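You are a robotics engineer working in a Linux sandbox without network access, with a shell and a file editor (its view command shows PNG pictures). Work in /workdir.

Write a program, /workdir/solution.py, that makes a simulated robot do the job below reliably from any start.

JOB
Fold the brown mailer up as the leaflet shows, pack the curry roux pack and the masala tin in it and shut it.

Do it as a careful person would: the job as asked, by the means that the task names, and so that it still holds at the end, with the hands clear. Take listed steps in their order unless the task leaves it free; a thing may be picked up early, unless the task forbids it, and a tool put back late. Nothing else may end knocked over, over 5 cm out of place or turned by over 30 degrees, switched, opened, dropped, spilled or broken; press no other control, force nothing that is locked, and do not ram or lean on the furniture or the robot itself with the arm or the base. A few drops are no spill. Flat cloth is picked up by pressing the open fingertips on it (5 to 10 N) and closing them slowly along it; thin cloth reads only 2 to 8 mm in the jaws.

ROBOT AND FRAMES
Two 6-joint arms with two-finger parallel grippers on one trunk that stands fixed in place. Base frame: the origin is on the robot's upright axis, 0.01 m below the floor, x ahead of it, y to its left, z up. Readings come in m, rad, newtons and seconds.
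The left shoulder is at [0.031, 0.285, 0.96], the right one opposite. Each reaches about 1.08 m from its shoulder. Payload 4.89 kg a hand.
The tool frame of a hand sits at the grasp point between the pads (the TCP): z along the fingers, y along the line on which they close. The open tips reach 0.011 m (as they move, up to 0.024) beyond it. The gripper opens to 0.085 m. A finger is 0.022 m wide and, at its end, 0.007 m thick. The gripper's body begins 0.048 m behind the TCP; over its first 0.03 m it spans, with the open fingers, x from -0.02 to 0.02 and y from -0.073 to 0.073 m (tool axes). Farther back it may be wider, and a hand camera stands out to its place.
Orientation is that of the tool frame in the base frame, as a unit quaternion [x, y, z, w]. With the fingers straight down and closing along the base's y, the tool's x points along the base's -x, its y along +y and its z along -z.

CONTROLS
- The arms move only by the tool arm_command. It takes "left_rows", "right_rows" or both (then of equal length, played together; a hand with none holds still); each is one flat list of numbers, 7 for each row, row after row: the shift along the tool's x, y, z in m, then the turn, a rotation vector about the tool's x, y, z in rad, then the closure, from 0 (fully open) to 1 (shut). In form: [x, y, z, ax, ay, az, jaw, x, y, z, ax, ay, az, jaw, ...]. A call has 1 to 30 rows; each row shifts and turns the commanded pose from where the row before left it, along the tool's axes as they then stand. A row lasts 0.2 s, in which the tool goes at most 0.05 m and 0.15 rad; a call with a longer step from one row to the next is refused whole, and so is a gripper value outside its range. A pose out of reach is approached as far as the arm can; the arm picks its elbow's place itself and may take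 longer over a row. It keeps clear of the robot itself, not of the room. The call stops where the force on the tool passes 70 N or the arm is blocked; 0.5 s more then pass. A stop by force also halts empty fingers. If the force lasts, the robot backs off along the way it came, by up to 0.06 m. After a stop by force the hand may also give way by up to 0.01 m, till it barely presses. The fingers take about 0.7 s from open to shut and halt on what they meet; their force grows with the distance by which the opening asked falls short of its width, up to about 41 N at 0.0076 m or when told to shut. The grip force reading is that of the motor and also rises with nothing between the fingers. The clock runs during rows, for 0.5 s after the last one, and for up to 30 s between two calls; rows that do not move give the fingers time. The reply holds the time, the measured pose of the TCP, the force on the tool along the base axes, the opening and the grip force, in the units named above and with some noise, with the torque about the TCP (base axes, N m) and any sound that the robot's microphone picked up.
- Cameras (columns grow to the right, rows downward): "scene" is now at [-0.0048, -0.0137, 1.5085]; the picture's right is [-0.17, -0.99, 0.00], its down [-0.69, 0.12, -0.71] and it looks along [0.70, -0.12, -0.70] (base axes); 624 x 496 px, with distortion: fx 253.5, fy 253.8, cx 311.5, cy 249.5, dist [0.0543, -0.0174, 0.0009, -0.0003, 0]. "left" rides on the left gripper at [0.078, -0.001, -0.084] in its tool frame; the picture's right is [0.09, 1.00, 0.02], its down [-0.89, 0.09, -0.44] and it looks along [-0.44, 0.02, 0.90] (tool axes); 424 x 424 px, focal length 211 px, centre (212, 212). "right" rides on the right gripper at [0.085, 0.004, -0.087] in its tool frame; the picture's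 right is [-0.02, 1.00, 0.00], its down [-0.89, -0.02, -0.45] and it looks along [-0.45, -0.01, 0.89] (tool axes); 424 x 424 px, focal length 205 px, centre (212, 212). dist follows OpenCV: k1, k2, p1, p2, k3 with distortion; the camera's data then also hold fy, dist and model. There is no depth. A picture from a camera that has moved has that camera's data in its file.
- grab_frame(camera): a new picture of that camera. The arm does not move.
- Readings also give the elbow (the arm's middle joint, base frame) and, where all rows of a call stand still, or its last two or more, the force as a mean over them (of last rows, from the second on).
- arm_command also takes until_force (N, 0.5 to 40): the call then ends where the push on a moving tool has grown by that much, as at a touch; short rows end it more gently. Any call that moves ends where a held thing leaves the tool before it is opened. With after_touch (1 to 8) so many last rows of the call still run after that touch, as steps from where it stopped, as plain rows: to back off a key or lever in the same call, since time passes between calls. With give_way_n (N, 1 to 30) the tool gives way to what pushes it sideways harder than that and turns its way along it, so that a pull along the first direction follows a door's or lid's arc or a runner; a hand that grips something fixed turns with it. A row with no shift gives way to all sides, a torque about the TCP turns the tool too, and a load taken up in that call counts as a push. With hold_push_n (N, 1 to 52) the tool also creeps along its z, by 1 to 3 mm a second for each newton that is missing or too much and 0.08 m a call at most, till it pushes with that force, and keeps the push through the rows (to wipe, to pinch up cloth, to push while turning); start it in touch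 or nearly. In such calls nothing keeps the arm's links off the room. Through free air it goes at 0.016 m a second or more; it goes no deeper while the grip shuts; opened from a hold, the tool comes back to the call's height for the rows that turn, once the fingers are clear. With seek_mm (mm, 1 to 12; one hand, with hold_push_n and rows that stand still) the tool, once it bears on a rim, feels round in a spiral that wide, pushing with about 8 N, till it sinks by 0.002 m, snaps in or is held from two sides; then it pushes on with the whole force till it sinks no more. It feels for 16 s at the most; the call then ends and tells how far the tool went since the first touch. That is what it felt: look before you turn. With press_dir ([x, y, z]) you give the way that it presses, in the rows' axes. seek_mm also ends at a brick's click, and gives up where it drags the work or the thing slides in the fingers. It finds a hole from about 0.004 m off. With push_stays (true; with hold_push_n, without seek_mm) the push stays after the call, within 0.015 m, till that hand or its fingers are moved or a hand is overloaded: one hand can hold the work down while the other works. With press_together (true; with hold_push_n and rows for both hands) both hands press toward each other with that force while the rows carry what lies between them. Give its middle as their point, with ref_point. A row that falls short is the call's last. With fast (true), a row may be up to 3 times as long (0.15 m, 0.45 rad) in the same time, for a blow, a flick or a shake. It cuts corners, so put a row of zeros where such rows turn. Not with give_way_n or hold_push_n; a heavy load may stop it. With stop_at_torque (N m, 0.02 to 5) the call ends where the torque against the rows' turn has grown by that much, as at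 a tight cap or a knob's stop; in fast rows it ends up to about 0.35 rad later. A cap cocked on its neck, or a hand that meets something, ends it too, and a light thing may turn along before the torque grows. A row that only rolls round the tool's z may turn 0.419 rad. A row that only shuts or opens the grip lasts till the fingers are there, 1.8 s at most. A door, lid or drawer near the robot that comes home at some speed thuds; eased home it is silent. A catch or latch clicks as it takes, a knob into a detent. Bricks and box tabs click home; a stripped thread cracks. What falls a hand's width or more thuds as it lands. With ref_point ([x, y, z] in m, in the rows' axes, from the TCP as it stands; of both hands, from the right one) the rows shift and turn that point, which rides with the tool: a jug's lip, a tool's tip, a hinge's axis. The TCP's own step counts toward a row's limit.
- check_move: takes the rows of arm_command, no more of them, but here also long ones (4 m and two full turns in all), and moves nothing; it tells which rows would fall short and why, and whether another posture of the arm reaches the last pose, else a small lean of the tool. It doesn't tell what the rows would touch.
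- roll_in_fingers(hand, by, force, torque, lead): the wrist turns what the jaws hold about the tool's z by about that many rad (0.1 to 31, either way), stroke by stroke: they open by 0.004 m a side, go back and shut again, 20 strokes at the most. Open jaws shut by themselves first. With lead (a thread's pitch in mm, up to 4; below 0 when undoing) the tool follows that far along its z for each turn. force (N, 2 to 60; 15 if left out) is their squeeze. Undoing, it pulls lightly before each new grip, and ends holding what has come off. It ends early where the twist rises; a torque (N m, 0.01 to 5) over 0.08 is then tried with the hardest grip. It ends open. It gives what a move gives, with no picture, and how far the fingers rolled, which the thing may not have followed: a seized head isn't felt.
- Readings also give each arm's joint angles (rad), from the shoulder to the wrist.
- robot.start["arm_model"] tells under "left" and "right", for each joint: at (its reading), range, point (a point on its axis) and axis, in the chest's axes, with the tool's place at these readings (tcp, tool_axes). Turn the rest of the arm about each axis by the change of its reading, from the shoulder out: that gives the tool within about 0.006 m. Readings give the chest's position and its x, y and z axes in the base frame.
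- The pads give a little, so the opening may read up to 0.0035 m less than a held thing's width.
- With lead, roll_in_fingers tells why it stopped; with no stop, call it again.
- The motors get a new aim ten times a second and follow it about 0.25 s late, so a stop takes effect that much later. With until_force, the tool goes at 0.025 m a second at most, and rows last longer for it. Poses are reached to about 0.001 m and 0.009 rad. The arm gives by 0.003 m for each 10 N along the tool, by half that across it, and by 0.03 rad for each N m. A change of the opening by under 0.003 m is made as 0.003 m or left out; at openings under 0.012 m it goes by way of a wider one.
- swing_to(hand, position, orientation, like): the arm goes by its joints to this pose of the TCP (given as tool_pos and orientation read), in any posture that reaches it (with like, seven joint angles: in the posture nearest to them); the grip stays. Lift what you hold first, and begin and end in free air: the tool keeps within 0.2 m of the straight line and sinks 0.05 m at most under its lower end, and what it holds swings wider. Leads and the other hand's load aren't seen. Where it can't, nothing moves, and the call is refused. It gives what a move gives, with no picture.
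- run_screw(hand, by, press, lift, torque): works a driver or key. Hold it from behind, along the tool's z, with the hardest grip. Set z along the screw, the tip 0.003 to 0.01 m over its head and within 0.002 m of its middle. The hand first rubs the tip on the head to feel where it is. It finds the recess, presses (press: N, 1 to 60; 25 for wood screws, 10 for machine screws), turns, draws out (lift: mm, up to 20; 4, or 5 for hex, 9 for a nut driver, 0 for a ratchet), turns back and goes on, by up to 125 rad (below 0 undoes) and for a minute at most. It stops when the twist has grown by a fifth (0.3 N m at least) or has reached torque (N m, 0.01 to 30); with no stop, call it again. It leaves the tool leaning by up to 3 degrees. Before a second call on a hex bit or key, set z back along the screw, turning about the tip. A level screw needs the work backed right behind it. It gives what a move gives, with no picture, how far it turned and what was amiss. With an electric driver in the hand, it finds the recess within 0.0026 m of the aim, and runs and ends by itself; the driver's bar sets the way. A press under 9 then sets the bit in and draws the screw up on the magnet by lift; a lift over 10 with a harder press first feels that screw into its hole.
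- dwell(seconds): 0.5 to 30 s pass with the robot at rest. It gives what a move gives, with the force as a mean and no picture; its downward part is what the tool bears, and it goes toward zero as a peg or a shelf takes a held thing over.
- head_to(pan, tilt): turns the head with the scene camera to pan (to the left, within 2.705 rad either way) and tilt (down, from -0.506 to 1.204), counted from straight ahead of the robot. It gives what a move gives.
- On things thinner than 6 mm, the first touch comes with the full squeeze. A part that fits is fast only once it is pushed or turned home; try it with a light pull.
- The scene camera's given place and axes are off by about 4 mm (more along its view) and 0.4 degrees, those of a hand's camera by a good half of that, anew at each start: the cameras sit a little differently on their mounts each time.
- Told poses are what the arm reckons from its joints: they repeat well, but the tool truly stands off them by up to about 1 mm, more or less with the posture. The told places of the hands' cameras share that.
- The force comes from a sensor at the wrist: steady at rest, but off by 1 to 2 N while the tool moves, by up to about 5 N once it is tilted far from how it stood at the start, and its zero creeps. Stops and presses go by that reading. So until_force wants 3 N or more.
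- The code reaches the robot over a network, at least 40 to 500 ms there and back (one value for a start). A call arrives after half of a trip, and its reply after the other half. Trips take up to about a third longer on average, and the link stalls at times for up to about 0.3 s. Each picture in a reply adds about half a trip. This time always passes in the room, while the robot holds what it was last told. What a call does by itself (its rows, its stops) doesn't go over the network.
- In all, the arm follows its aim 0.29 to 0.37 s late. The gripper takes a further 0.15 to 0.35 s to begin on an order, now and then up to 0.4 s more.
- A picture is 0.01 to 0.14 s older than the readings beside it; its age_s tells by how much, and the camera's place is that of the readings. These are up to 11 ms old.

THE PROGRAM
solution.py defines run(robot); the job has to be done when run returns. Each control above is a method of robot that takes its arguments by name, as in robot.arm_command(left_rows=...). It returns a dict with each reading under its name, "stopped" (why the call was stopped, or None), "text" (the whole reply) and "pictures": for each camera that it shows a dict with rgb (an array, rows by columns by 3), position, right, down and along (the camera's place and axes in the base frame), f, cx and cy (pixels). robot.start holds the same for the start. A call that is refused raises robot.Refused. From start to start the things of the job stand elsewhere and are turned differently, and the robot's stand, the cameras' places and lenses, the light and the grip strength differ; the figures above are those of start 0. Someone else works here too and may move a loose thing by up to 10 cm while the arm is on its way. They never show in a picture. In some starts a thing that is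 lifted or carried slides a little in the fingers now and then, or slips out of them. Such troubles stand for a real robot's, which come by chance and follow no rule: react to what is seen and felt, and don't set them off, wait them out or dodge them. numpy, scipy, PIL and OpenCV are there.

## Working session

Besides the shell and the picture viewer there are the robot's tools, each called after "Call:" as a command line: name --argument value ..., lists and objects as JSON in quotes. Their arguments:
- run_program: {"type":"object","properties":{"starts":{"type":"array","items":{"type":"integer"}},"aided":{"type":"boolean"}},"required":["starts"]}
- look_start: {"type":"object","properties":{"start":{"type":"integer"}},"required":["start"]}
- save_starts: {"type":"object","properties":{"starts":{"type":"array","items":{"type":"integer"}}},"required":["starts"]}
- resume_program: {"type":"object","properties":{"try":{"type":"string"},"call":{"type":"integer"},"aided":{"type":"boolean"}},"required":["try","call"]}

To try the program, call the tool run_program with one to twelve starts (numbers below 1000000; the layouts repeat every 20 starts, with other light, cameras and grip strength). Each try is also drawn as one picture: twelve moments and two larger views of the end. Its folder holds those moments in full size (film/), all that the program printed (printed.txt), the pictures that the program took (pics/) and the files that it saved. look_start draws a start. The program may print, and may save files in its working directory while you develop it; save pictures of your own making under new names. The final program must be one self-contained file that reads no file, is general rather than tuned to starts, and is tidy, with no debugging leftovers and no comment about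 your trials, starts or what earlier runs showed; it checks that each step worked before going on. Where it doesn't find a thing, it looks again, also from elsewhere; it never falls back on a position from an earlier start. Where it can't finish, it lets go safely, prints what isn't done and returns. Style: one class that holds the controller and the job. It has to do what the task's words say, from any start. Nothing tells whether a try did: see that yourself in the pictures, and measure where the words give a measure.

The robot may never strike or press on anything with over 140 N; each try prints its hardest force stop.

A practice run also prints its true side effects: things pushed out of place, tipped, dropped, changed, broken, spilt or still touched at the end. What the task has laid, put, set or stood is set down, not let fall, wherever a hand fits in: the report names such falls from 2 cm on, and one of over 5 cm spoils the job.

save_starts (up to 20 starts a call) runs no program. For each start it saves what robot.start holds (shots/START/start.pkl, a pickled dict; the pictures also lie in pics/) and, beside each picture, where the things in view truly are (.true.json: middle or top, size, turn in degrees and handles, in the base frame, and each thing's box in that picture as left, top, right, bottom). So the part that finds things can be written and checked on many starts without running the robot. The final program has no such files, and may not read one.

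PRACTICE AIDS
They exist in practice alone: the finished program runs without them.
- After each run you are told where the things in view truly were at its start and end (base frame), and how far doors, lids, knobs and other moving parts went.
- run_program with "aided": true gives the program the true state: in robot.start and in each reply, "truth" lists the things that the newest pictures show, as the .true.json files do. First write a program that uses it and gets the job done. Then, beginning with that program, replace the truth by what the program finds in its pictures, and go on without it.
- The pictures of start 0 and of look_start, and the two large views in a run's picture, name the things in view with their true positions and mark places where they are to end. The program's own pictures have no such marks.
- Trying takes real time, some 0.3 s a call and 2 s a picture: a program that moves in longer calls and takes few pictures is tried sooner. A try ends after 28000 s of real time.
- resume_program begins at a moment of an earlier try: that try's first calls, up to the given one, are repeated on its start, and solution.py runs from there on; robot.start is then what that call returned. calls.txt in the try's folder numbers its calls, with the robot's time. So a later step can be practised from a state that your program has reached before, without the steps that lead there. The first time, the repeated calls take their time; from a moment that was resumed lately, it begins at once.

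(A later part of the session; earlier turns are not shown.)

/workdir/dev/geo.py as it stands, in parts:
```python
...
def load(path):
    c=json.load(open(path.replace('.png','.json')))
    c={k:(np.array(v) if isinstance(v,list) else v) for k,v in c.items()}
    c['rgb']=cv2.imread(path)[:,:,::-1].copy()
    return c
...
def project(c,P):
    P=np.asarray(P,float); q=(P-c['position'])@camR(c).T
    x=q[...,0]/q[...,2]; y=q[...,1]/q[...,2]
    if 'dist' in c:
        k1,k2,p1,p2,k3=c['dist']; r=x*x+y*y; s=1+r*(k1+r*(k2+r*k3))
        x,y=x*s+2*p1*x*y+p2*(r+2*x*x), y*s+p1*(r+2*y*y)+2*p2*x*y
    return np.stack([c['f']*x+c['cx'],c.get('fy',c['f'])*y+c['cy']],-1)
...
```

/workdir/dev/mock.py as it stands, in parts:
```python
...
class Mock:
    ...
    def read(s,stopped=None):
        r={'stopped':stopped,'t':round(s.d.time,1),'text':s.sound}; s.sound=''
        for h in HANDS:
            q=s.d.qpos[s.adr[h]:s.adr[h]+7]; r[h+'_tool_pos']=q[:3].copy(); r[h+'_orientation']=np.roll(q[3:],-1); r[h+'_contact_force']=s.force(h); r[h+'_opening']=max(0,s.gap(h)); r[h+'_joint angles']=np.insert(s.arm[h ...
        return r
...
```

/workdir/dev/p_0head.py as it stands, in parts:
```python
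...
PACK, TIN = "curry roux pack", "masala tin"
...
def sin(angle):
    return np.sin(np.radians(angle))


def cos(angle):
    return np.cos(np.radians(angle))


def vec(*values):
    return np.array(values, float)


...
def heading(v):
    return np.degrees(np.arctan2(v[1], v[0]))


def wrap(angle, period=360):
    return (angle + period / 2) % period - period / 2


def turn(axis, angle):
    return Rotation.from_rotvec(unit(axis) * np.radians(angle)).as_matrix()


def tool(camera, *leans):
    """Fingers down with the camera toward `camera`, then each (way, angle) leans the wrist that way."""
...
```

Call:
run_program --starts '[21,22,28,31,33,34,37,38]' --aided true

```text
start 21: the program ran to its end; ended at 38 s after 28 calls; force stops 0; side effects: order box is still touched; picture: runs/029_start21/film.png
truly, at the start (base frame, m): brown mailer middle [0.792, 0.099, 0.747], turned -114.0 degrees; curry roux pack middle [1.045, 0.371, 0.756], turned 179.0 degrees; brown mailer inside top [0.796, 0.097, 0.749], turned -114.0 degrees; masala tin middle [0.856, -0.26, 0.755], turned -94.0 degrees; brown mailer left front ear middle [0.764, 0.235, 0.747], turned to -0.0 degrees (shut 90.0, open 0.0); brown mailer right inner wall middle [0.714, -0.078, 0.747], turned to -0.0 degrees (shut 90.0, open 0.0); brown mailer front wall middle [0.717, 0.133, 0.747], turned to 0.0 degrees (shut 90.0, open 0.0); brown mailer left inner wall middle [0.871, 0.276, 0.747], turned to -0.0 degrees (shut 90.0, open 0.0); brown mailer left wall top middle [0.857, 0.245, 0.747], turned to -0.0 degrees (shut 90.0, open 0.0); brown mailer left outer wall middle [0.843, 0.213, 0.747], turned to -0.0 degrees (shut 90.0, open 0.0); brown mailer right wall top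 middle [0.727, -0.047, 0.747], turned to -0.0 degrees (shut 90.0, open 0.0); brown mailer right outer wall middle [0.742, -0.015, 0.747], turned to -0.0 degrees (shut 90.0, open 0.0); brown mailer right back ear middle [0.821, -0.037, 0.747], turned to 0.0 degrees (shut 90.0, open 0.0); brown mailer right front ear middle [0.672, 0.029, 0.747], turned to -0.0 degrees (shut 90.0, open 0.0)
truly, at the end (base frame, m): brown mailer middle [0.792, 0.099, 0.747], turned -114.0 degrees; brown mailer inside top [0.796, 0.097, 0.749], turned -114.0 degrees; masala tin middle [0.856, -0.26, 0.755], turned -94.0 degrees; brown mailer back wall middle [0.868, 0.065, 0.747], turned to -0.0 degrees (shut 90.0, open 0.0); brown mailer right back ear middle [0.821, -0.037, 0.747], turned to 0.0 degrees (shut 90.0, open 0.0); brown mailer left back ear middle [0.913, 0.169, 0.747], turned to 0.0 degrees (shut 90.0, open 0.0); brown mailer front wall middle [0.717, 0.133, 0.747], turned to -0.0 degrees (shut 90.0, open 0.0); brown mailer lid middle [0.943, 0.032, 0.747], turned to -0.0 degrees (shut 90.0, open 0.0); brown mailer right outer wall middle [0.742, -0.015, 0.747], turned to -0.0 degrees (shut 90.0, open 0.0); brown mailer left outer wall middle [0.843, 0.213, 0.747], turned to -0.0 degrees (shut 90.0, open 0.0); brown mailer right lid wing middle [0.9, -0.064, 0.747], turned to 0.0 degrees (shut 90.0, open 0.0); brown mailer left lid wing middle [0.985, 0.128, 0.747], turned to 0.0 degrees (shut 90.0, open 0.0); brown mailer right wall top middle [0.727, -0.047, 0.747], turned to -0.0 degrees (shut 90.0, open 0.0); brown mailer left wall top middle [0.857, 0.245, 0.747], turned to -0.0 degrees (shut 90.0, open 0.0); brown mailer right front ear middle [0.672, 0.029, 0.747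], turned to -0.0 degrees (shut 90.0, open 0.0); brown mailer left front ear middle [0.764, 0.235, 0.747], turned to -0.0 degrees (shut 90.0, open 0.0)
truly, parts that move: brown mailer left front ear turns from 90 (shut) to 0 (open) degrees: -0 at the start, -0 to -0 on the way, -0 at the end; brown mailer right inner wall turns from 90 (shut) to 0 (open) degrees: -0 at the start, -0 to -0 on the way, -0 at the end; brown mailer front wall turns from 90 (shut) to 0 (open) degrees: 0 at the start, 0 to 0 on the way, -0 at the end; brown mailer left inner wall turns from 90 (shut) to 0 (open) degrees: -0 at the start, -0 to -0 on the way, -0 at the end; brown mailer left wall top turns from 90 (shut) to 0 (open) degrees: -0 at the start, -0 to -0 on the way, -0 at the end; brown mailer left outer wall turns from 90 (shut) to 0 (open) degrees: -0 at the start, -0 to -0 on the way, -0 at the end; brown mailer right wall top turns from 90 (shut) to 0 (open) degrees: -0 at the start, -0 to -0 on the way, -0 at the end; brown mailer right outer wall turns from 90 (shut) to 0 (open) degrees: -0 at the start, -0 to -0 on the way, -0 at the end

start 22: the program ran to its end; ended at 43 s after 27 calls; force stops 0; side effects: order box is still touched; picture: runs/029_start22/film.png
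truly, at the start (base frame, m): brown mailer middle [0.755, 0.059, 0.748], turned -122.0 degrees; curry roux pack middle [0.999, 0.502, 0.755], turned -46.0 degrees; brown mailer inside top [0.759, 0.057, 0.749], turned -122.0 degrees; masala tin middle [0.99, -0.172, 0.755], turned 115.0 degrees; brown mailer right inner wall middle [0.653, -0.106, 0.748], turned to -0.0 degrees (shut 90.0, open 0.0); brown mailer right wall top middle [0.671, -0.077, 0.748], turned to -0.0 degrees (shut 90.0, open 0.0); brown mailer right outer wall middle [0.689, -0.047, 0.748], turned to -0.0 degrees (shut 90.0, open 0.0); brown mailer right back ear middle [0.765, -0.08, 0.748], turned to 0.0 degrees (shut 90.0, open 0.0); brown mailer right front ear middle [0.627, 0.006, 0.748], turned to -0.0 degrees (shut 90.0, open 0.0); brown mailer right lid wing middle [0.839, -0.118, 0.748], turned to 0.0 degrees (shut 90.0, open 0.0); brown mailer back wall middle [0.826, 0.015, 0.748], turned to -0.0 degrees (shut 90.0, open 0.0)
truly, at the end (base frame, m): brown mailer middle [0.755, 0.059, 0.748], turned -122.0 degrees; brown mailer inside top [0.759, 0.057, 0.749], turned -122.0 degrees; masala tin middle [0.99, -0.172, 0.755], turned 115.0 degrees; brown mailer back wall middle [0.826, 0.015, 0.748], turned to -0.0 degrees (shut 90.0, open 0.0); brown mailer left back ear middle [0.884, 0.111, 0.748], turned to 0.0 degrees (shut 90.0, open 0.0); brown mailer right back ear middle [0.765, -0.08, 0.748], turned to 0.0 degrees (shut 90.0, open 0.0); brown mailer front wall middle [0.685, 0.102, 0.748], turned to -0.0 degrees (shut 90.0, open 0.0); brown mailer lid middle [0.895, -0.029, 0.748], turned to -0.0 degrees (shut 90.0, open 0.0); brown mailer left outer wall middle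 [0.822, 0.165, 0.748], turned to -0.0 degrees (shut 90.0, open 0.0); brown mailer right outer wall middle [0.689, -0.047, 0.748], turned to -0.0 degrees (shut 90.0, open 0.0); brown mailer left lid wing middle [0.95, 0.061, 0.748], turned to 0.0 degrees (shut 90.0, open 0.0); brown mailer right lid wing middle [0.839, -0.118, 0.748], turned to 0.0 degrees (shut 90.0, open 0.0); brown mailer left wall top middle [0.84, 0.194, 0.748], turned to -0.0 degrees (shut 90.0, open 0.0); brown mailer right wall top middle [0.671, -0.077, 0.748], turned to -0.0 degrees (shut 90.0, open 0.0); brown mailer left front ear middle [0.746, 0.197, 0.748], turned to -0.0 degrees (shut 90.0, open 0.0); brown mailer right front ear middle [0.627, 0.006, 0.748], turned to -0.0 degrees (shut 90.0, open 0.0)
truly, parts that move: brown mailer right inner wall turns from 90 (shut) to 0 (open) degrees: -0 at the start, -0 to -0 on the way, -0 at the end; brown mailer right wall top turns from 90 (shut) to 0 (open) degrees: -0 at the start, -0 to -0 on the way, -0 at the end; brown mailer right outer wall turns from 90 (shut) to 0 (open) degrees: -0 at the start, -0 to -0 on the way, -0 at the end; brown mailer right back ear turns from 90 (shut) to 0 (open) degrees: 0 at the start, 0 to 0 on the way, 0 at the end; brown mailer right front ear turns from 90 (shut) to 0 (open) degrees: -0 at the start, -0 to -0 on the way, -0 at the end; brown mailer right lid wing turns from 90 (shut) to 0 (open) degrees: 0 at the start, 0 to 0 on the way, 0 at the end; brown mailer back wall turns from 90 (shut) to 0 (open) degrees: -0 at the start, -0 to -0 on the way, -0 at the end; brown mailer tuck flap turns from 90 (shut) to 0 (open) degrees: -0 at the start, -0 to -0 on the way, -0 at the end

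start 28: the program ran to its end; ended at 37 s after 27 calls; force stops 0; side effects: order box is still touched; picture: runs/029_start28/film.png
truly, at the start (base frame, m): brown mailer middle [0.828, 0.026, 0.748], turned 61.0 degrees; curry roux pack middle [0.794, 0.403, 0.755], turned 96.0 degrees; brown mailer inside top [0.825, 0.028, 0.749], turned 61.0 degrees; masala tin middle [0.975, -0.15, 0.756], turned 89.0 degrees; brown mailer left inner wall middle [0.734, -0.144, 0.748], turned to -0.0 degrees (shut 90.0, open 0.0); brown mailer left wall top middle [0.75, -0.114, 0.748], turned to -0.0 degrees (shut 90.0, open 0.0); brown mailer left back ear middle [0.702, -0.033, 0.748], turned to 0.0 degrees (shut 90.0, open 0.0); brown mailer left outer wall middle [0.767, -0.084, 0.748], turned to -0.0 degrees (shut 90.0, open 0.0); brown mailer left lid wing middle [0.634, 0.014, 0.748], turned to 0.0 degrees (shut 90.0, open 0.0); brown mailer left front ear middle [0.845, -0.112, 0.748], turned to -0.0 degrees (shut 90.0, open 0.0)
truly, at the end (base frame, m): brown mailer middle [0.828, 0.026, 0.748], turned 61.0 degrees; brown mailer inside top [0.825, 0.028, 0.749], turned 61.0 degrees; masala tin middle [0.975, -0.15, 0.756], turned 89.0 degrees; brown mailer back wall middle [0.756, 0.066, 0.748], turned to 0.0 degrees (shut 90.0, open 0.0); brown mailer left back ear middle [0.702, -0.033, 0.748], turned to 0.0 degrees (shut 90.0, open 0.0); brown mailer right back ear middle [0.812, 0.164, 0.748], turned to -0.0 degrees (shut 90.0, open 0.0); brown mailer front wall middle [0.9, -0.015, 0.748], turned to -0.0 degrees (shut 90.0, open 0.0); brown mailer lid middle [0.685, 0.106, 0.748], turned to -0.0 degrees (shut 90.0, open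 0.0); brown mailer left outer wall middle [0.767, -0.084, 0.748], turned to -0.0 degrees (shut 90.0, open 0.0); brown mailer right outer wall middle [0.889, 0.135, 0.748], turned to -0.0 degrees (shut 90.0, open 0.0); brown mailer left lid wing middle [0.634, 0.014, 0.748], turned to 0.0 degrees (shut 90.0, open 0.0); brown mailer right lid wing middle [0.736, 0.197, 0.748], turned to 0.0 degrees (shut 90.0, open 0.0); brown mailer left wall top middle [0.75, -0.114, 0.748], turned to -0.0 degrees (shut 90.0, open 0.0); brown mailer right wall top middle [0.906, 0.165, 0.748], turned to -0.0 degrees (shut 90.0, open 0.0); brown mailer left front ear middle [0.845, -0.112, 0.748], turned to -0.0 degrees (shut 90.0, open 0.0); brown mailer right front ear middle [0.954, 0.084, 0.748], turned to -0.0 degrees (shut 90.0, open 0.0)
truly, parts that move: brown mailer left inner wall turns from 90 (shut) to 0 (open) degrees: -0 at the start, -0 to -0 on the way, -0 at the end; brown mailer left wall top turns from 90 (shut) to 0 (open) degrees: -0 at the start, -0 to -0 on the way, -0 at the end; brown mailer left back ear turns from 90 (shut) to 0 (open) degrees: 0 at the start, 0 to 0 on the way, 0 at the end; brown mailer left outer wall turns from 90 (shut) to 0 (open) degrees: -0 at the start, -0 to -0 on the way, -0 at the end; brown mailer left lid wing turns from 90 (shut) to 0 (open) degrees: 0 at the start, 0 to 0 on the way, 0 at the end; brown mailer left front ear turns from 90 (shut) to 0 (open) degrees: -0 at the start, -0 to -0 on the way, -0 at the end; brown mailer front wall turns from 90 (shut) to 0 (open) degrees: 0 at the start, 0 to 0 on the way, -0 at the end; brown mailer right back ear turns from 90 (shut) to 0 (open) degrees: 0 at the start, 0 to 0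 on the way, -0 at the end

start 31: the program ran to its end; ended at 37 s after 26 calls; force stops 0; side effects: order box is still touched; picture: runs/029_start31/film.png
truly, at the start (base frame, m): brown mailer middle [0.799, -0.044, 0.732], turned 35.0 degrees; curry roux pack middle [0.868, 0.48, 0.74], turned -93.0 degrees; brown mailer inside top [0.797, -0.041, 0.733], turned 35.0 degrees; masala tin middle [1.029, -0.268, 0.739], turned 19.0 degrees; brown mailer tuck flap middle [0.659, 0.153, 0.732], turned to -0.0 degrees (shut 90.0, open 0.0); brown mailer right lid wing middle [0.79, 0.151, 0.732], turned to 0.0 degrees (shut 90.0, open 0.0); brown mailer lid middle [0.704, 0.09, 0.732], turned to -0.0 degrees (shut 90.0, open 0.0)
truly, at the end (base frame, m): brown mailer middle [0.799, -0.044, 0.732], turned 35.0 degrees; brown mailer inside top [0.797, -0.041, 0.733], turned 35.0 degrees; masala tin middle [1.029, -0.268, 0.739], turned 19.0 degrees; brown mailer back wall middle [0.751, 0.024, 0.732], turned to -0.0 degrees (shut 90.0, open 0.0); brown mailer right back ear middle [0.844, 0.088, 0.732], turned to 0.0 degrees (shut 90.0, open 0.0); brown mailer left back ear middle [0.66, -0.043, 0.732], turned to 0.0 degrees (shut 90.0, open 0.0); brown mailer front wall middle [0.847, -0.112, 0.732], turned to -0.0 degrees (shut 90.0, open 0.0); brown mailer lid middle [0.704, 0.09, 0.732], turned to -0.0 degrees (shut 90.0, open 0.0); brown mailer right outer wall middle [0.901, 0.028, 0.732], turned to -0.0 degrees (shut 90.0, open 0.0); brown mailer left outer wall middle [0.697, -0.116, 0.732], turned to -0.0 degrees (shut 90.0, open 0.0); brown mailer right lid wing middle [0.79, 0.151, 0.732], turned to 0.0 degrees (shut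 90.0, open 0.0); brown mailer left lid wing middle [0.618, 0.029, 0.732], turned to -0.0 degrees (shut 90.0, open 0.0); brown mailer right wall top middle [0.929, 0.048, 0.732], turned to -0.0 degrees (shut 90.0, open 0.0); brown mailer right front ear middle [0.938, -0.045, 0.732], turned to -0.0 degrees (shut 90.0, open 0.0); brown mailer left wall top middle [0.669, -0.137, 0.732], turned to -0.0 degrees (shut 90.0, open 0.0); brown mailer left front ear middle [0.754, -0.176, 0.732], turned to -0.0 degrees (shut 90.0, open 0.0)
truly, parts that move: brown mailer tuck flap turns from 90 (shut) to 0 (open) degrees: -0 at the start, -0 to -0 on the way, -0 at the end; brown mailer right lid wing turns from 90 (shut) to 0 (open) degrees: 0 at the start, 0 to 0 on the way, 0 at the end; brown mailer lid turns from 90 (shut) to 0 (open) degrees: -0 at the start, -0 to -0 on the way, -0 at the end; brown mailer left front ear turns from 90 (shut) to 0 (open) degrees: -0 at the start, -0 to -0 on the way, -0 at the end; brown mailer right back ear turns from 90 (shut) to 0 (open) degrees: 0 at the start, 0 to 0 on the way, 0 at the end; brown mailer front wall turns from 90 (shut) to 0 (open) degrees: 0 at the start, 0 to 0 on the way, -0 at the end; brown mailer left outer wall turns from 90 (shut) to 0 (open) degrees: -0 at the start, -0 to -0 on the way, -0 at the end; brown mailer back wall turns from 90 (shut) to 0 (open) degrees: -0 at the start, -0 to -0 on the way, -0 at the end

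start 33: the program ran to its end; ended at 32 s after 30 calls; force stops 0; side effects: none; picture: runs/029_start33/film.png
truly, at the start (base frame, m): brown mailer middle [0.807, -0.196, 0.744], turned -162.0 degrees; curry roux pack middle [0.852, 0.13, 0.751], turned 110.0 degrees; brown mailer inside top [0.808, -0.199, 0.745], turned -162.0 degrees; masala tin middle [0.817, -0.578, 0.751], turned -36.0 degrees; brown mailer front wall middle [0.782, -0.117, 0.744], turned to 0.0 degrees (shut 90.0, open 0.0); brown mailer right front ear middle [0.675, -0.152, 0.744], turned to -0.0 degrees (shut 90.0, open 0.0); brown mailer left front ear middle [0.89, -0.084, 0.744], turned to -0.0 degrees (shut 90.0, open 0.0); brown mailer right lid wing middle [0.756, -0.384, 0.744], turned to 0.0 degrees (shut 90.0, open 0.0); brown mailer right back ear middle [0.724, -0.307, 0.744], turned to 0.0 degrees (shut 90.0, open 0.0); brown mailer right inner wall middle [0.622, -0.254, 0.744], turned to -0.0 degrees (shut 90.0, open 0.0); brown mailer right outer wall middle [0.688, -0.233, 0.744], turned to -0.0 degrees (shut 90.0, open 0.0); brown mailer right wall top middle [0.655, -0.244, 0.744], turned to -0.0 degrees (shut 90.0, open 0.0); brown mailer left outer wall middle [0.926, -0.158, 0.744], turned to -0.0 degrees (shut 90.0, open 0.0)
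truly, at the end (base frame, m): brown mailer middle [0.807, -0.196, 0.744], turned -162.0 degrees; curry roux pack middle [0.852, 0.13, 0.751], turned 110.0 degrees; brown mailer inside top [0.808, -0.199, 0.745], turned -162.0 degrees; masala tin middle [0.817, -0.578, 0.751], turned -36.0 degrees; brown mailer front wall middle [0.782, -0.117, 0.744], turned to 0.0 degrees (shut 90.0, open 0.0); brown mailer left front ear middle [0.89, -0.084, 0.744], turned to -0.0 degrees (shut 90.0, open 0.0); brown mailer left outer wall middle [0.926, -0.158, 0.744], turned to -0.0 degrees (shut 90.0, open 0.0); brown mailer right front ear middle [0.675, -0.152, 0.744], turned to -0.0 degrees (shut 90.0, open 0.0); brown mailer left inner wall middle [0.992, -0.137, 0.744], turned to -0.0 degrees (shut 90.0, open 0.0); brown mailer left back ear middle [0.939, -0.239, 0.744], turned to 0.0 degrees (shut 90.0, open 0.0); brown mailer back wall middle [0.832, -0.275, 0.744], turned to -0.0 degrees (shut 90.0, open 0.0); brown mailer right outer wall middle [0.688, -0.233, 0.744], turned to -0.0 degrees (shut 90.0, open 0.0); brown mailer tuck flap middle [0.88, -0.426, 0.744], turned to -0.0 degrees (shut 90.0, open 0.0); brown mailer right wall top middle [0.655, -0.244, 0.744], turned to -0.0 degrees (shut 90.0, open 0.0); brown mailer right back ear middle [0.724, -0.307, 0.744], turned to 0.0 degrees (shut 90.0, open 0.0); brown mailer right lid wing middle [0.756, -0.384, 0.744], turned to 0.0 degrees (shut 90.0, open 0.0)
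truly, parts that move: brown mailer front wall turns from 90 (shut) to 0 (open) degrees: 0 at the start, 0 to 0 on the way, 0 at the end; brown mailer right front ear turns from 90 (shut) to 0 (open) degrees: -0 at the start, -0 to -0 on the way, -0 at the end; brown mailer left front ear turns from 90 (shut) to 0 (open) degrees: -0 at the start, -0 to -0 on the way, -0 at the end; brown mailer right lid wing turns from 90 (shut) to 0 (open) degrees: 0 at the start, 0 to 0 on the way, 0 at the end; brown mailer right back ear turns from 90 (shut) to 0 (open) degrees: 0 at the start, 0 to 0 on the way, 0 at the end; brown mailer right inner wall turns from 90 (shut) to 0 (open) degrees: -0 at the start, -0 to -0 on the way, -0 at the end; brown mailer right outer wall turns from 90 (shut) to 0 (open) degrees: -0 at the start, -0 to -0 on the way, -0 at the end; brown mailer right wall top turns from 90 (shut) to 0 (open) degrees: -0 at the start, -0 to -0 on the way, -0 at the end

start 34: the program ran to its end; ended at 31 s after 29 calls; force stops 0; side effects: none; picture: runs/029_start34/film.png
truly, at the start (base frame, m): brown mailer middle [0.845, -0.208, 0.737], turned 147.0 degrees; curry roux pack middle [0.969, 0.06, 0.745], turned -154.0 degrees; brown mailer inside top [0.842, -0.211, 0.739], turned 147.0 degrees; masala tin middle [0.831, -0.568, 0.744], turned -80.0 degrees; brown mailer tuck flap middle [0.714, -0.412, 0.737], turned to -0.0 degrees (shut 90.0, open 0.0); brown mailer right lid wing middle [0.668, -0.289, 0.737], turned to 0.0 degrees (shut 90.0, open 0.0); brown mailer lid middle [0.756, -0.346, 0.737], turned to -0.0 degrees (shut 90.0, open 0.0); brown mailer left lid wing middle [0.845, -0.403, 0.737], turned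 to 0.0 degrees (shut 90.0, open 0.0); brown mailer back wall middle [0.8, -0.278, 0.737], turned to -0.0 degrees (shut 90.0, open 0.0); brown mailer right back ear middle [0.706, -0.216, 0.737], turned to 0.0 degrees (shut 90.0, open 0.0); brown mailer right inner wall middle [0.681, -0.103, 0.737], turned to -0.0 degrees (shut 90.0, open 0.0); brown mailer left back ear middle [0.895, -0.337, 0.737], turned to 0.0 degrees (shut 90.0, open 0.0)
truly, at the end (base frame, m): brown mailer middle [0.845, -0.208, 0.737], turned 147.0 degrees; curry roux pack middle [0.969, 0.06, 0.745], turned -154.0 degrees; brown mailer inside top [0.842, -0.211, 0.739], turned 147.0 degrees; masala tin middle [0.831, -0.568, 0.744], turned -80.0 degrees; brown mailer right front ear middle [0.794, -0.078, 0.737], turned to -0.0 degrees (shut 90.0, open 0.0); brown mailer front wall middle [0.889, -0.138, 0.737], turned to 0.0 degrees (shut 90.0, open 0.0); brown mailer right outer wall middle [0.739, -0.14, 0.737], turned to -0.0 degrees (shut 90.0, open 0.0); brown mailer right wall top middle [0.71, -0.122, 0.737], turned to -0.0 degrees (shut 90.0, open 0.0); brown mailer right inner wall middle [0.681, -0.103, 0.737], turned to -0.0 degrees (shut 90.0, open 0.0); brown mailer left front ear middle [0.983, -0.2, 0.737], turned to -0.0 degrees (shut 90.0, open 0.0); brown mailer left lid wing middle [0.845, -0.403, 0.737], turned to 0.0 degrees (shut 90.0, open 0.0); brown mailer tuck flap middle [0.714, -0.412, 0.737], turned to -0.0 degrees (shut 90.0, open 0.0); brown mailer right back ear middle [0.706, -0.216, 0.737], turned to 0.0 degrees (shut 90.0, open 0.0); brown mailer back wall middle [0.8, -0.278, 0.737], turned to -0.0 degrees (shut 90.0, open 0.0); brown mailer left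 outer wall middle [0.95, -0.275, 0.737], turned to -0.0 degrees (shut 90.0, open 0.0); brown mailer lid middle [0.756, -0.346, 0.737], turned to -0.0 degrees (shut 90.0, open 0.0)
truly, parts that move: brown mailer tuck flap turns from 90 (shut) to 0 (open) degrees: -0 at the start, -0 to -0 on the way, -0 at the end; brown mailer right lid wing turns from 90 (shut) to 0 (open) degrees: 0 at the start, 0 to 0 on the way, 0 at the end; brown mailer lid turns from 90 (shut) to 0 (open) degrees: -0 at the start, -0 to -0 on the way, -0 at the end; brown mailer left lid wing turns from 90 (shut) to 0 (open) degrees: 0 at the start, 0 to 0 on the way, 0 at the end; brown mailer back wall turns from 90 (shut) to 0 (open) degrees: -0 at the start, -0 to -0 on the way, -0 at the end; brown mailer right back ear turns from 90 (shut) to 0 (open) degrees: 0 at the start, 0 to 0 on the way, 0 at the end; brown mailer right inner wall turns from 90 (shut) to 0 (open) degrees: -0 at the start, -0 to -0 on the way, -0 at the end; brown mailer left back ear turns from 90 (shut) to 0 (open) degrees: 0 at the start, 0 to 0 on the way, 0 at the end

start 37: the program ran to its end; ended at 42 s after 27 calls; force stops 0; side effects: order box is still touched; picture: runs/029_start37/film.png
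truly, at the start (base frame, m): brown mailer middle [0.859, 0.063, 0.749], turned 86.0 degrees; curry roux pack middle [1.03, 0.409, 0.756], turned 180.0 degrees; brown mailer inside top [0.855, 0.063, 0.75], turned 86.0 degrees; masala tin middle [0.954, -0.317, 0.757], turned 0.0 degrees; brown mailer left lid wing middle [0.688, -0.03, 0.749], turned to 0.0 degrees (shut 90.0, open 0.0); brown mailer left back ear middle [0.77, -0.043, 0.749], turned to 0.0 degrees (shut 90.0, open 0.0); lid middle [0.314, 0.951, 0.811], turned -91.0 degrees; brown mailer left inner wall middle [0.845, -0.13, 0.749], turned to -0.0 degrees (shut 90.0, open 0.0); brown mailer tuck flap middle [0.618, 0.081, 0.749], turned to -0.0 degrees (shut 90.0, open 0.0); brown mailer left wall top middle [0.848, -0.097, 0.749], turned to -0.0 degrees (shut 90.0, open 0.0); brown mailer lid middle [0.695, 0.075, 0.749], turned to -0.0 degrees (shut 90.0, open 0.0); brown mailer left outer wall middle [0.85, -0.062, 0.749], turned to -0.0 degrees (shut 90.0, open 0.0); onion jar middle [0.314, 0.951, 0.771], turned -91.0 degrees; brown mailer back wall middle [0.776, 0.069, 0.749], turned to -0.0 degrees (shut 90.0, open 0.0)
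truly, at the end (base frame, m): brown mailer middle [0.859, 0.063, 0.749], turned 86.0 degrees; masala tin middle [0.954, -0.317, 0.757], turned 0.0 degrees; brown mailer back wall middle [0.776, 0.069, 0.749], turned to 0.0 degrees (shut 90.0, open 0.0); brown mailer right back ear middle [0.786, 0.181, 0.749], turned to -0.0 degrees (shut 90.0, open 0.0); brown mailer left back ear middle [0.77, -0.043, 0.749], turned to -0.0 degrees (shut 90.0, open 0.0); brown mailer front wall middle [0.942, 0.057, 0.749], turned to -0.0 degrees (shut 90.0, open 0.0); brown mailer lid middle [0.695, 0.075, 0.749], turned to -0.0 degrees (shut 90.0, open 0.0); brown mailer right outer wall middle [0.868, 0.188, 0.749], turned to -0.0 degrees (shut 90.0, open 0.0); brown mailer left outer wall middle [0.85, -0.062, 0.749], turned to -0.0 degrees (shut 90.0, open 0.0); brown mailer right lid wing middle [0.703, 0.18, 0.749], turned to 0.0 degrees (shut 90.0, open 0.0); brown mailer left lid wing middle [0.688, -0.03, 0.749], turned to 0.0 degrees (shut 90.0, open 0.0); brown mailer right wall top middle [0.871, 0.222, 0.749], turned to -0.0 degrees (shut 90.0, open 0.0); brown mailer right front ear middle [0.949, 0.169, 0.749], turned to -0.0 degrees (shut 90.0, open 0.0); brown mailer left wall top middle [0.848, -0.097, 0.749], turned to -0.0 degrees (shut 90.0, open 0.0); brown mailer left front ear middle [0.932, -0.055, 0.749], turned to -0.0 degrees (shut 90.0, open 0.0); brown mailer right inner wall middle [0.873, 0.256, 0.749], turned to 0.0 degrees (shut 90.0, open 0.0)
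truly, parts that move: brown mailer left lid wing turns from 90 (shut) to 0 (open) degrees: 0 at the start, 0 to 0 on the way, 0 at the end; brown mailer left back ear turns from 90 (shut) to 0 (open) degrees: 0 at the start, 0 to 0 on the way, -0 at the end; brown mailer left inner wall turns from 90 (shut) to 0 (open) degrees: -0 at the start, -0 to -0 on the way, -0 at the end; brown mailer tuck flap turns from 90 (shut) to 0 (open) degrees: -0 at the start, -0 to -0 on the way, -0 at the end; brown mailer left wall top turns from 90 (shut) to 0 (open) degrees: -0 at the start, -0 to -0 on the way, -0 at the end; brown mailer lid turns from 90 (shut) to 0 (open) degrees: -0 at the start, -0 to -0 on the way, -0 at the end; brown mailer left outer wall turns from 90 (shut) to 0 (open) degrees: -0 at the start, -0 to -0 on the way, -0 at the end; brown mailer back wall turns from 90 (shut) to 0 (open) degrees: -0 at the start, -0 to -0 on the way, 0 at the end

start 38: the program ran to its end; ended at 37 s after 30 calls; force stops 0; side effects: order box is still touched; picture: runs/029_start38/film.png
truly, at the start (base frame, m): brown mailer middle [0.708, 0.088, 0.74], turned -78.0 degrees; curry roux pack middle [0.79, 0.337, 0.747], turned -33.0 degrees; brown mailer inside top [0.712, 0.089, 0.742], turned -78.0 degrees; masala tin middle [0.879, -0.151, 0.748], turned 2.0 degrees; brown mailer right inner wall middle [0.75, -0.101, 0.74], turned to -0.0 degrees (shut 90.0, open 0.0); brown mailer right wall top middle [0.742, -0.068, 0.74], turned to -0.0 degrees (shut 90.0, open 0.0); brown mailer left inner wall middle [0.666, 0.277, 0.74], turned to -0.0 degrees (shut 90.0, open 0.0); brown mailer right front ear middle [0.652, -0.04,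 0.74], turned to -0.0 degrees (shut 90.0, open 0.0); brown mailer right outer wall middle [0.735, -0.034, 0.74], turned to -0.0 degrees (shut 90.0, open 0.0); brown mailer left wall top middle [0.674, 0.244, 0.74], turned to -0.0 degrees (shut 90.0, open 0.0); brown mailer left outer wall middle [0.681, 0.21, 0.74], turned to -0.0 degrees (shut 90.0, open 0.0); brown mailer left front ear middle [0.604, 0.18, 0.74], turned to -0.0 degrees (shut 90.0, open 0.0); brown mailer right back ear middle [0.812, -0.005, 0.74], turned to 0.0 degrees (shut 90.0, open 0.0); brown mailer left back ear middle [0.763, 0.215, 0.74], turned to 0.0 degrees (shut 90.0, open 0.0); brown mailer front wall middle [0.627, 0.07, 0.74], turned to 0.0 degrees (shut 90.0, open 0.0); brown mailer right lid wing middle [0.891, 0.02, 0.74], turned to 0.0 degrees (shut 90.0, open 0.0)
truly, at the end (base frame, m): brown mailer middle [0.708, 0.088, 0.74], turned -78.0 degrees; curry roux pack middle [0.79, 0.337, 0.747], turned -33.0 degrees; brown mailer inside top [0.712, 0.089, 0.742], turned -78.0 degrees; masala tin middle [0.879, -0.151, 0.748], turned 2.0 degrees; brown mailer back wall middle [0.789, 0.106, 0.74], turned to 0.0 degrees (shut 90.0, open 0.0); brown mailer right back ear middle [0.812, -0.005, 0.74], turned to 0.0 degrees (shut 90.0, open 0.0); brown mailer left back ear middle [0.764, 0.215, 0.74], turned to 0.0 degrees (shut 90.0, open 0.0); brown mailer front wall middle [0.627, 0.07, 0.74], turned to -0.0 degrees (shut 90.0, open 0.0); brown mailer lid middle [0.869, 0.123, 0.74], turned to 0.0 degrees (shut 90.0, open 0.0); brown mailer right outer wall middle [0.735, -0.034, 0.74], turned to 0.0 degrees (shut 90.0, open 0.0); brown mailer left outer wall middle [0.681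, 0.21, 0.74], turned to 0.0 degrees (shut 90.0, open 0.0); brown mailer right lid wing middle [0.891, 0.02, 0.74], turned to -0.0 degrees (shut 90.0, open 0.0); brown mailer left lid wing middle [0.846, 0.226, 0.74], turned to 0.0 degrees (shut 90.0, open 0.0); brown mailer right wall top middle [0.742, -0.068, 0.74], turned to -0.0 degrees (shut 90.0, open 0.0); brown mailer right front ear middle [0.652, -0.04, 0.74], turned to -0.0 degrees (shut 90.0, open 0.0); brown mailer left wall top middle [0.674, 0.244, 0.74], turned to -0.0 degrees (shut 90.0, open 0.0)
truly, parts that move: brown mailer right inner wall turns from 90 (shut) to 0 (open) degrees: -0 at the start, -0 to -0 on the way, -0 at the end; brown mailer right wall top turns from 90 (shut) to 0 (open) degrees: -0 at the start, -0 to -0 on the way, -0 at the end; brown mailer left inner wall turns from 90 (shut) to 0 (open) degrees: -0 at the start, -0 to -0 on the way, -0 at the end; brown mailer right front ear turns from 90 (shut) to 0 (open) degrees: -0 at the start, -0 to -0 on the way, -0 at the end; brown mailer right outer wall turns from 90 (shut) to 0 (open) degrees: -0 at the start, -0 to -0 on the way, 0 at the end; brown mailer left wall top turns from 90 (shut) to 0 (open) degrees: -0 at the start, -0 to -0 on the way, -0 at the end; brown mailer left outer wall turns from 90 (shut) to 0 (open) degrees: -0 at the start, -0 to -0 on the way, 0 at the end; brown mailer left front ear turns from 90 (shut) to 0 (open) degrees: -0 at the start, -0 to -0 on the way, -0 at the end
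```

```bash
cd /workdir; for d in runs/029_*; do echo $d; grep -E "TEXT|astray" $d/log.txt | cut -c1-230; done
```

```text
runs/029_start21
    astray {'left': array([-0.8, -0.5, -0.4])}
    t 17.1 TEXT ['right hand out of reach, approached as far as the arm can: row 6 (row 6: joint 3 at its end (1 is at the shoul']
    astray {'left': array([ -6.5,  23.5, -79.8]), 'right': array([ -7.6, -24.9, -83.6])}
    astray {'right': array([0. , 1.1, 0.2])}
    astray {'left': array([-1.6,  0.1,  1.8])}
runs/029_start22
    astray {'left': array([ 0.6,  0.6, -0.9])}
    astray {'left': array([ 0.4, -1.1,  0.4])}
    astray {'left': array([-0.6,  0.8, -1. ])}
runs/029_start28
    astray {'left': array([-1. ,  0.2,  0.1])}
    astray {'left': array([-1.2, -0.2,  0.2])}
    astray {'left': array([1.3, 0.9, 0.9]), 'right': array([ 0.3,  1.4, -0.3])}
runs/029_start31
    astray {'left': array([ 1.1, -0.8,  0.1])}
    astray {'left': array([ 1. , -0.4,  1. ])}
runs/029_start33
    t 2.2 TEXT ['left hand out of reach, approached as far as the arm can: row 6 (row 6: joint 3 at its end (1 is at the should']
    t 4.6 TEXT ['left hand out of reach, approached as far as the arm can: row 7 (row 7: joint 3 at its end (1 is at the should']
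    astray {'left': array([ 23.8, 122.8,  51.5]), 'right': array([-22.8, -68.4, 101.9])}
    t 5.7 TEXT ['left hand out of reach, approached as far as the arm can: row 2 (row 2: joint 3 at its end (1 is at the should']
    astray {'right': array([-0.3,  0.7, -1.1])}
    t 13.9 TEXT ['left hand out of reach, approached as far as the arm can: row 5 (row 5: joint 3 at its end (1 is at the should']
    astray {'left': array([ -10. ,   31. , -102.2]), 'right': array([ -7.5, -26.9, -90.8])}
    t 14.8 TEXT ['left hand out of reach, approached as far as the arm can: row 1 (row 1: joint 3 at its end (1 is at the should']
    t 16.6 TEXT ['left hand out of reach, approached as far as the arm can: row 2 (row 2: joint 3 at its end (1 is at the should']
    astray {'left': array([ -32.1, -211.5,   52.7]), 'right': array([  6.5, 185.5,  64.6])}
    t 18.3 TEXT ['left hand out of reach, approached as far as the arm can: row 2 (row 2: joint 3 at its end (1 is at the should']
    t 19.7 TEXT ['left hand out of reach, approached as far as the arm can: row 2 (row 2: joint 3 at its end (1 is at the should']
    astray {'left': array([ -29.9, -171.6,  122.2]), 'right': array([  4.9, 136.2, 124.6])}
    t 26.6 TEXT ['left hand out of reach, approached as far as the arm can: row 7 (row 7: joint 3 at its end (1 is at the should']
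    astray {'left': array([ 11.5, 155.2,  62.5])}
    t 27.4 TEXT ['left hand out of reach, approached as far as the arm can: row 1 (row 1: joint 3 at its end (1 is at the should']
runs/029_start34
    t 5.8 TEXT ['left hand out of reach, approached as far as the arm can: row 11 (row 11: joint 3 at its end (1 is at the shou']
    astray {'left': array([-19.8,  55.7,  45. ]), 'right': array([ -3.6, -19.1,  27.7])}
    t 6.7 TEXT ['left hand out of reach, approached as far as the arm can: row 1 (row 1: joint 3 at its end (1 is at the should']
    t 9.8 TEXT ['left hand out of reach, approached as far as the arm can: row 10 (row 10: joint 3 at its end (1 is at the shou']
    astray {'left': array([-14. ,  15.1,  35.8]), 'right': array([-1. , 10.5, 22.8])}
    t 11.0 TEXT ['left hand out of reach, approached as far as the arm can: row 2 (row 2: joint 3 at its end (1 is at the should']
    t 12.4 TEXT ['left hand out of reach, approached as far as the arm can: row 2 (row 2: joint 3 at its end (1 is at the should']
    astray {'left': array([ -26.6,   54. , -100.9]), 'right': array([-10.5, -24.5, -88.6])}
    t 13.4 TEXT ['left hand out of reach, approached as far as the arm can: row 1 (row 1: joint 3 at its end (1 is at the should']
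    astray {'right': array([ 0.1,  1.1, -1.2])}
    t 24.7 TEXT ['left hand out of reach, approached as far as the arm can: row 5 (row 5: joint 3 at its end (1 is at the should']
    astray {'left': array([ 42.6, 234.9, 104.2])}
    t 25.6 TEXT ['left hand out of reach, approached as far as the arm can: row 1 (row 1: joint 3 at its end (1 is at the should']
runs/029_start37
    astray {'right': array([-0.5,  0.4,  0.9])}
    t 19.4 TEXT ['right hand out of reach, approached as far as the arm can: row 7 (row 7: joint 3 at its end (1 is at the shoul']
    astray {'left': array([ -5.2,  20.1, -68.2]), 'right': array([ -6.9, -22.8, -76.6])}
    astray {'left': array([-1. , -0.4, -1. ])}
runs/029_start38
    astray {'left': array([-0.2,  0.4,  1.2])}
    astray {'left': array([-0.1, -0.4, -1. ])}
    astray {'left': array([0.5, 0.9, 0.1])}
    astray {'left': array([ 1. , -0.1,  0.3])}
    astray {'left': array([-0.1,  0.9, -0.7])}
    astray {'left': array([-0.8, -1. ,  1.6])}
```

```bash
cd /workdir && python3 - <<'E'
import pickle,cv2,numpy as np,glob
rows=[]
for d in sorted(glob.glob('runs/029_*')):
    L=lambda n:pickle.load(open(f'{d}/chk_{n:03d}.pkl','rb'))['pics']
    rows.append(np.vstack([cv2.resize(L(n)[h]['rgb'][:,:,::-1],(230,230),interpolation=cv2.INTER_AREA) for n,h in((4,'left'),(4,'right'),(5,'left'),(5,'right'),(6,'left'))]))
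cv2.imwrite('pics/a.png',np.hstack(rows))
E
```

```text
(no output)
```

View /workdir/pics/a.png

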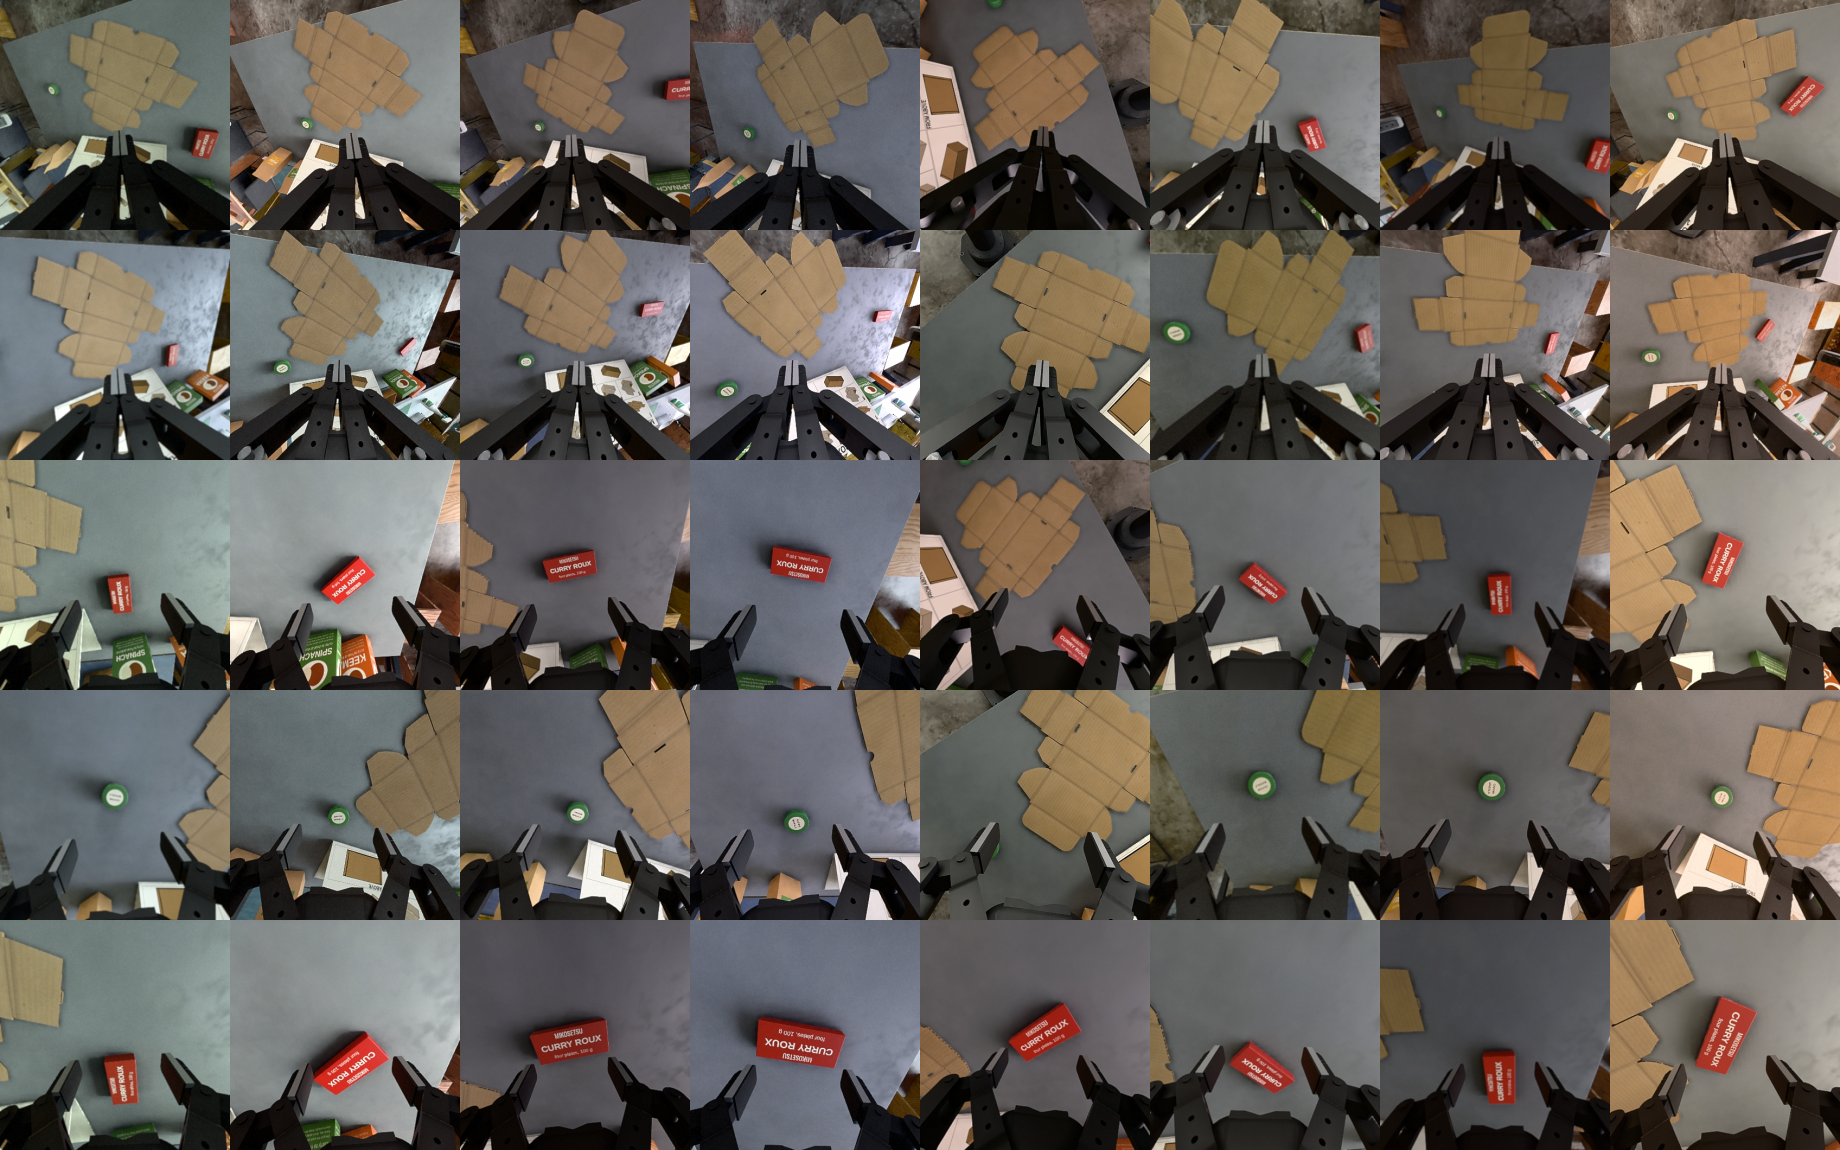

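```bash
cd /workdir && cat > /tmp/t.py <<'E'
import sys,pickle,glob; sys.path.insert(0,'/workdir/dev')
exec(open('/workdir/dev/p_0head.py').read()); from mock import Arm; import geo
np.set_printoptions(precision=2,suppress=True,linewidth=200)
rng=np.random.default_rng(0)
for d in sorted(glob.glob('runs/029_*')):
    c=pickle.load(open(f'{d}/chk_004.pkl','rb')); T=c['truth']; m=T['brown mailer']; o=np.array(m['centre'])
    for k,p in c['pics'].items():
        def col(P):
            uv=geo.project(p,P).round().astype(int); ok=(uv>=0).all(1)&(uv<p['rgb'].shape[1::-1]).all(1); uv=uv[ok]
            return np.median(p['rgb'][uv[:,1],uv[:,0]],0)+4. if len(uv) else np.ones(3)
        A=turn(W,m['yaw']); card=col(o+rng.uniform(-.08,.08,(200,3))*(1,1,0)); tab=col(o+(rng.uniform(-.05,.05,(200,3))+np.c_[np.zeros(200),rng.choice([-.33,.33],200),np.zeros(200)])*(1,1,0))
        fl=col(np.c_[rng.uniform(.5,.55,200),rng.uniform(-.3,.3,200),np.full(200,o[2])])
        red=col(np.array(T[PACK]['centre'])+rng.uniform(-.02,.02,(99,3))*(1,1,0)+(0,0,.009)); a=rng.uniform(0,7,99); gr=col(np.array(T[TIN]['centre'])+np.c_[.022*np.cos(a),.022*np.sin(a),0*a+.008])
        f=lambda x:-np.diff(np.log(x/tab))
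        print(d[-2:],k[0],tab.round(),'card',f(card),'floor',f(fl),'red',f(red),'green',f(gr))
st=pickle.load(open('/workdir/shots/7/start.pkl','rb')); print(np.array(st['arm_model']['left']['point']))
for cam,lean in((-U,22),(V,0),(-V,30),(-U,0),(V,15)):
    out=[]
    for z in(760,900,1050):
      for y in(-100,130,400):
        arm=Arm(st['arm_model']['left'])
        for t in np.linspace(0,1,20): R=tool(turn(W,t*wrap(heading(cam)-180))@-U,(V,lean*t)); arm.ik(vec(600,y,z)/1000,R)
        for x in range(600,1100,5):
            if arm.ik(vec(x,y,z)/1000,R)>.001 or arm.q[2]<.25: break
        out.append(f"{x}:{np.linalg.norm(vec(x,y,z)-242*R[:,2]-vec(60,420,960)):.0f}")
    print(cam,lean,*out)
E
python3 /tmp/t.py
```

```text
21 l [ 97. 109. 104.] card [0.21 0.26] floor [0.07 0.13] red [0.54 0.12] green [-0.2   0.26]
21 r [160. 175. 189.] card [0.2  0.31] floor [0.09 0.08] red [0.36 0.1 ] green [0.09 0.08]
21 s [126. 130. 132.] card [0.22 0.4 ] floor [0.04 0.16] red [0.49 0.15] green [-0.21  0.26]
22 l [131. 135. 135.] card [0.24 0.3 ] floor [0.11 0.06] red [ 0.03 -0.  ] green [-0.29  0.45]
22 r [167. 184. 189.] card [0.24 0.3 ] floor [-0.13 -0.11] red [ 0.31 -0.  ] green [-0.42  0.59]
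22 s [124. 139. 142.] card [0.24 0.3 ] floor [0.1  0.08] red [0.65 0.11] green [-0.14  0.26]
28 l [89. 84. 87.] card [0.17 0.33] floor [0.04 0.11] red [0.59 0.07] green [-0.34  0.38]
28 r [102. 100. 109.] card [0.17 0.36] floor [0.13 0.22] red [0.28 0.02] green [-0.48  0.55]
28 s [86. 86. 86.] card [0.21 0.36] floor [0.06 0.12] red [0.8 0.1] green [-0.1   0.08]
31 l [ 95.  99. 109.] card [0.2  0.39] floor [0.09 0.08] red [0.04 0.1 ] green [-0.59  0.68]
31 r [175. 177. 198.] card [0.2  0.39] floor [0.01 0.11] red [0.31 0.06] green [-0.5   0.62]
31 s [102. 100. 114.] card [0.18 0.42] floor [0.06 0.13] red [0.53 0.15] green [-0.1   0.29]
33 l [37. 37. 39.] card [0.28 0.41] floor [0.15 0.18] red [0.2  0.46] green [-0.63  0.83]
33 r [72. 73. 70.] card [0.21 0.33] floor [-0.04 -0.03] red [ 0.01 -0.04] green [-0.04  0.04]
33 s [65. 64. 58.] card [0.18 0.4 ] floor [0.06 0.07] red [0.88 0.13] green [-0.18  0.16]
34 l [138. 139. 142.] card [0.19 0.38] floor [0.01 0.02] red [0.59 0.06] green [0.01 0.02]
34 r [84. 90. 85.] card [0.24 0.42] floor [ 0.07 -0.06] red [ 0.45 -0.  ] green [-0.52  0.65]
34 s [83. 86. 88.] card [0.22 0.5 ] floor [0.09 0.21] red [0.89 0.21] green [-0.43  0.66]
37 l [71. 71. 71.] card [0.21 0.5 ] floor [0.13 0.07] red [0.78 0.15] green [-0.42  0.54]
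37 r [139. 137. 141.] card [0.21 0.43] floor [-0.01  0.03] red [0.39 0.05] green [-0.01  0.03]
37 s [80. 78. 74.] card [0.24 0.52] floor [0.18 0.11] red [0.89 0.09] green [-0.19  0.35]
38 l [124. 119. 111.] card [0.19 0.29] floor [0.09 0.09] red [0.76 0.09] green [-0.25  0.41]
38 r [180. 164. 160.] card [0.19 0.43] floor [0.08 0.12] red [0.33 0.07] green [-0.3   0.46]
38 s [118. 106. 103.] card [0.11 0.31] floor [-0.   0.1] red [0.31 0.04] green [-0.13  0.09]
[[0.06 0.42 0.  ]
 [0.09 0.29 0.  ]
 [0.09 0.29 0.  ]
 [0.13 0.43 0.42]
 [0.48 0.52 0.28]
 [0.51 0.39 0.28]
 [0.61 0.42 0.18]]
[-1. -0. -0.] 22 875:921 960:922 980:923 860:923 945:922 960:918 810:920 900:919 915:914
[0. 1. 0.] 0 820:922 935:923 980:921 795:919 915:921 960:918 735:914 860:913 910:913
[-0. -1. -0.] 30 890:921 965:921 975:921 880:924 955:923 960:918 835:922 910:917 915:912
[-1. -0. -0.] 0 820:922 935:923 980:921 795:919 915:921 960:918 735:914 860:913 910:913
[0. 1. 0.] 15 860:922 955:924 980:922 840:921 935:921 960:918 790:920 885:915 915:915
```

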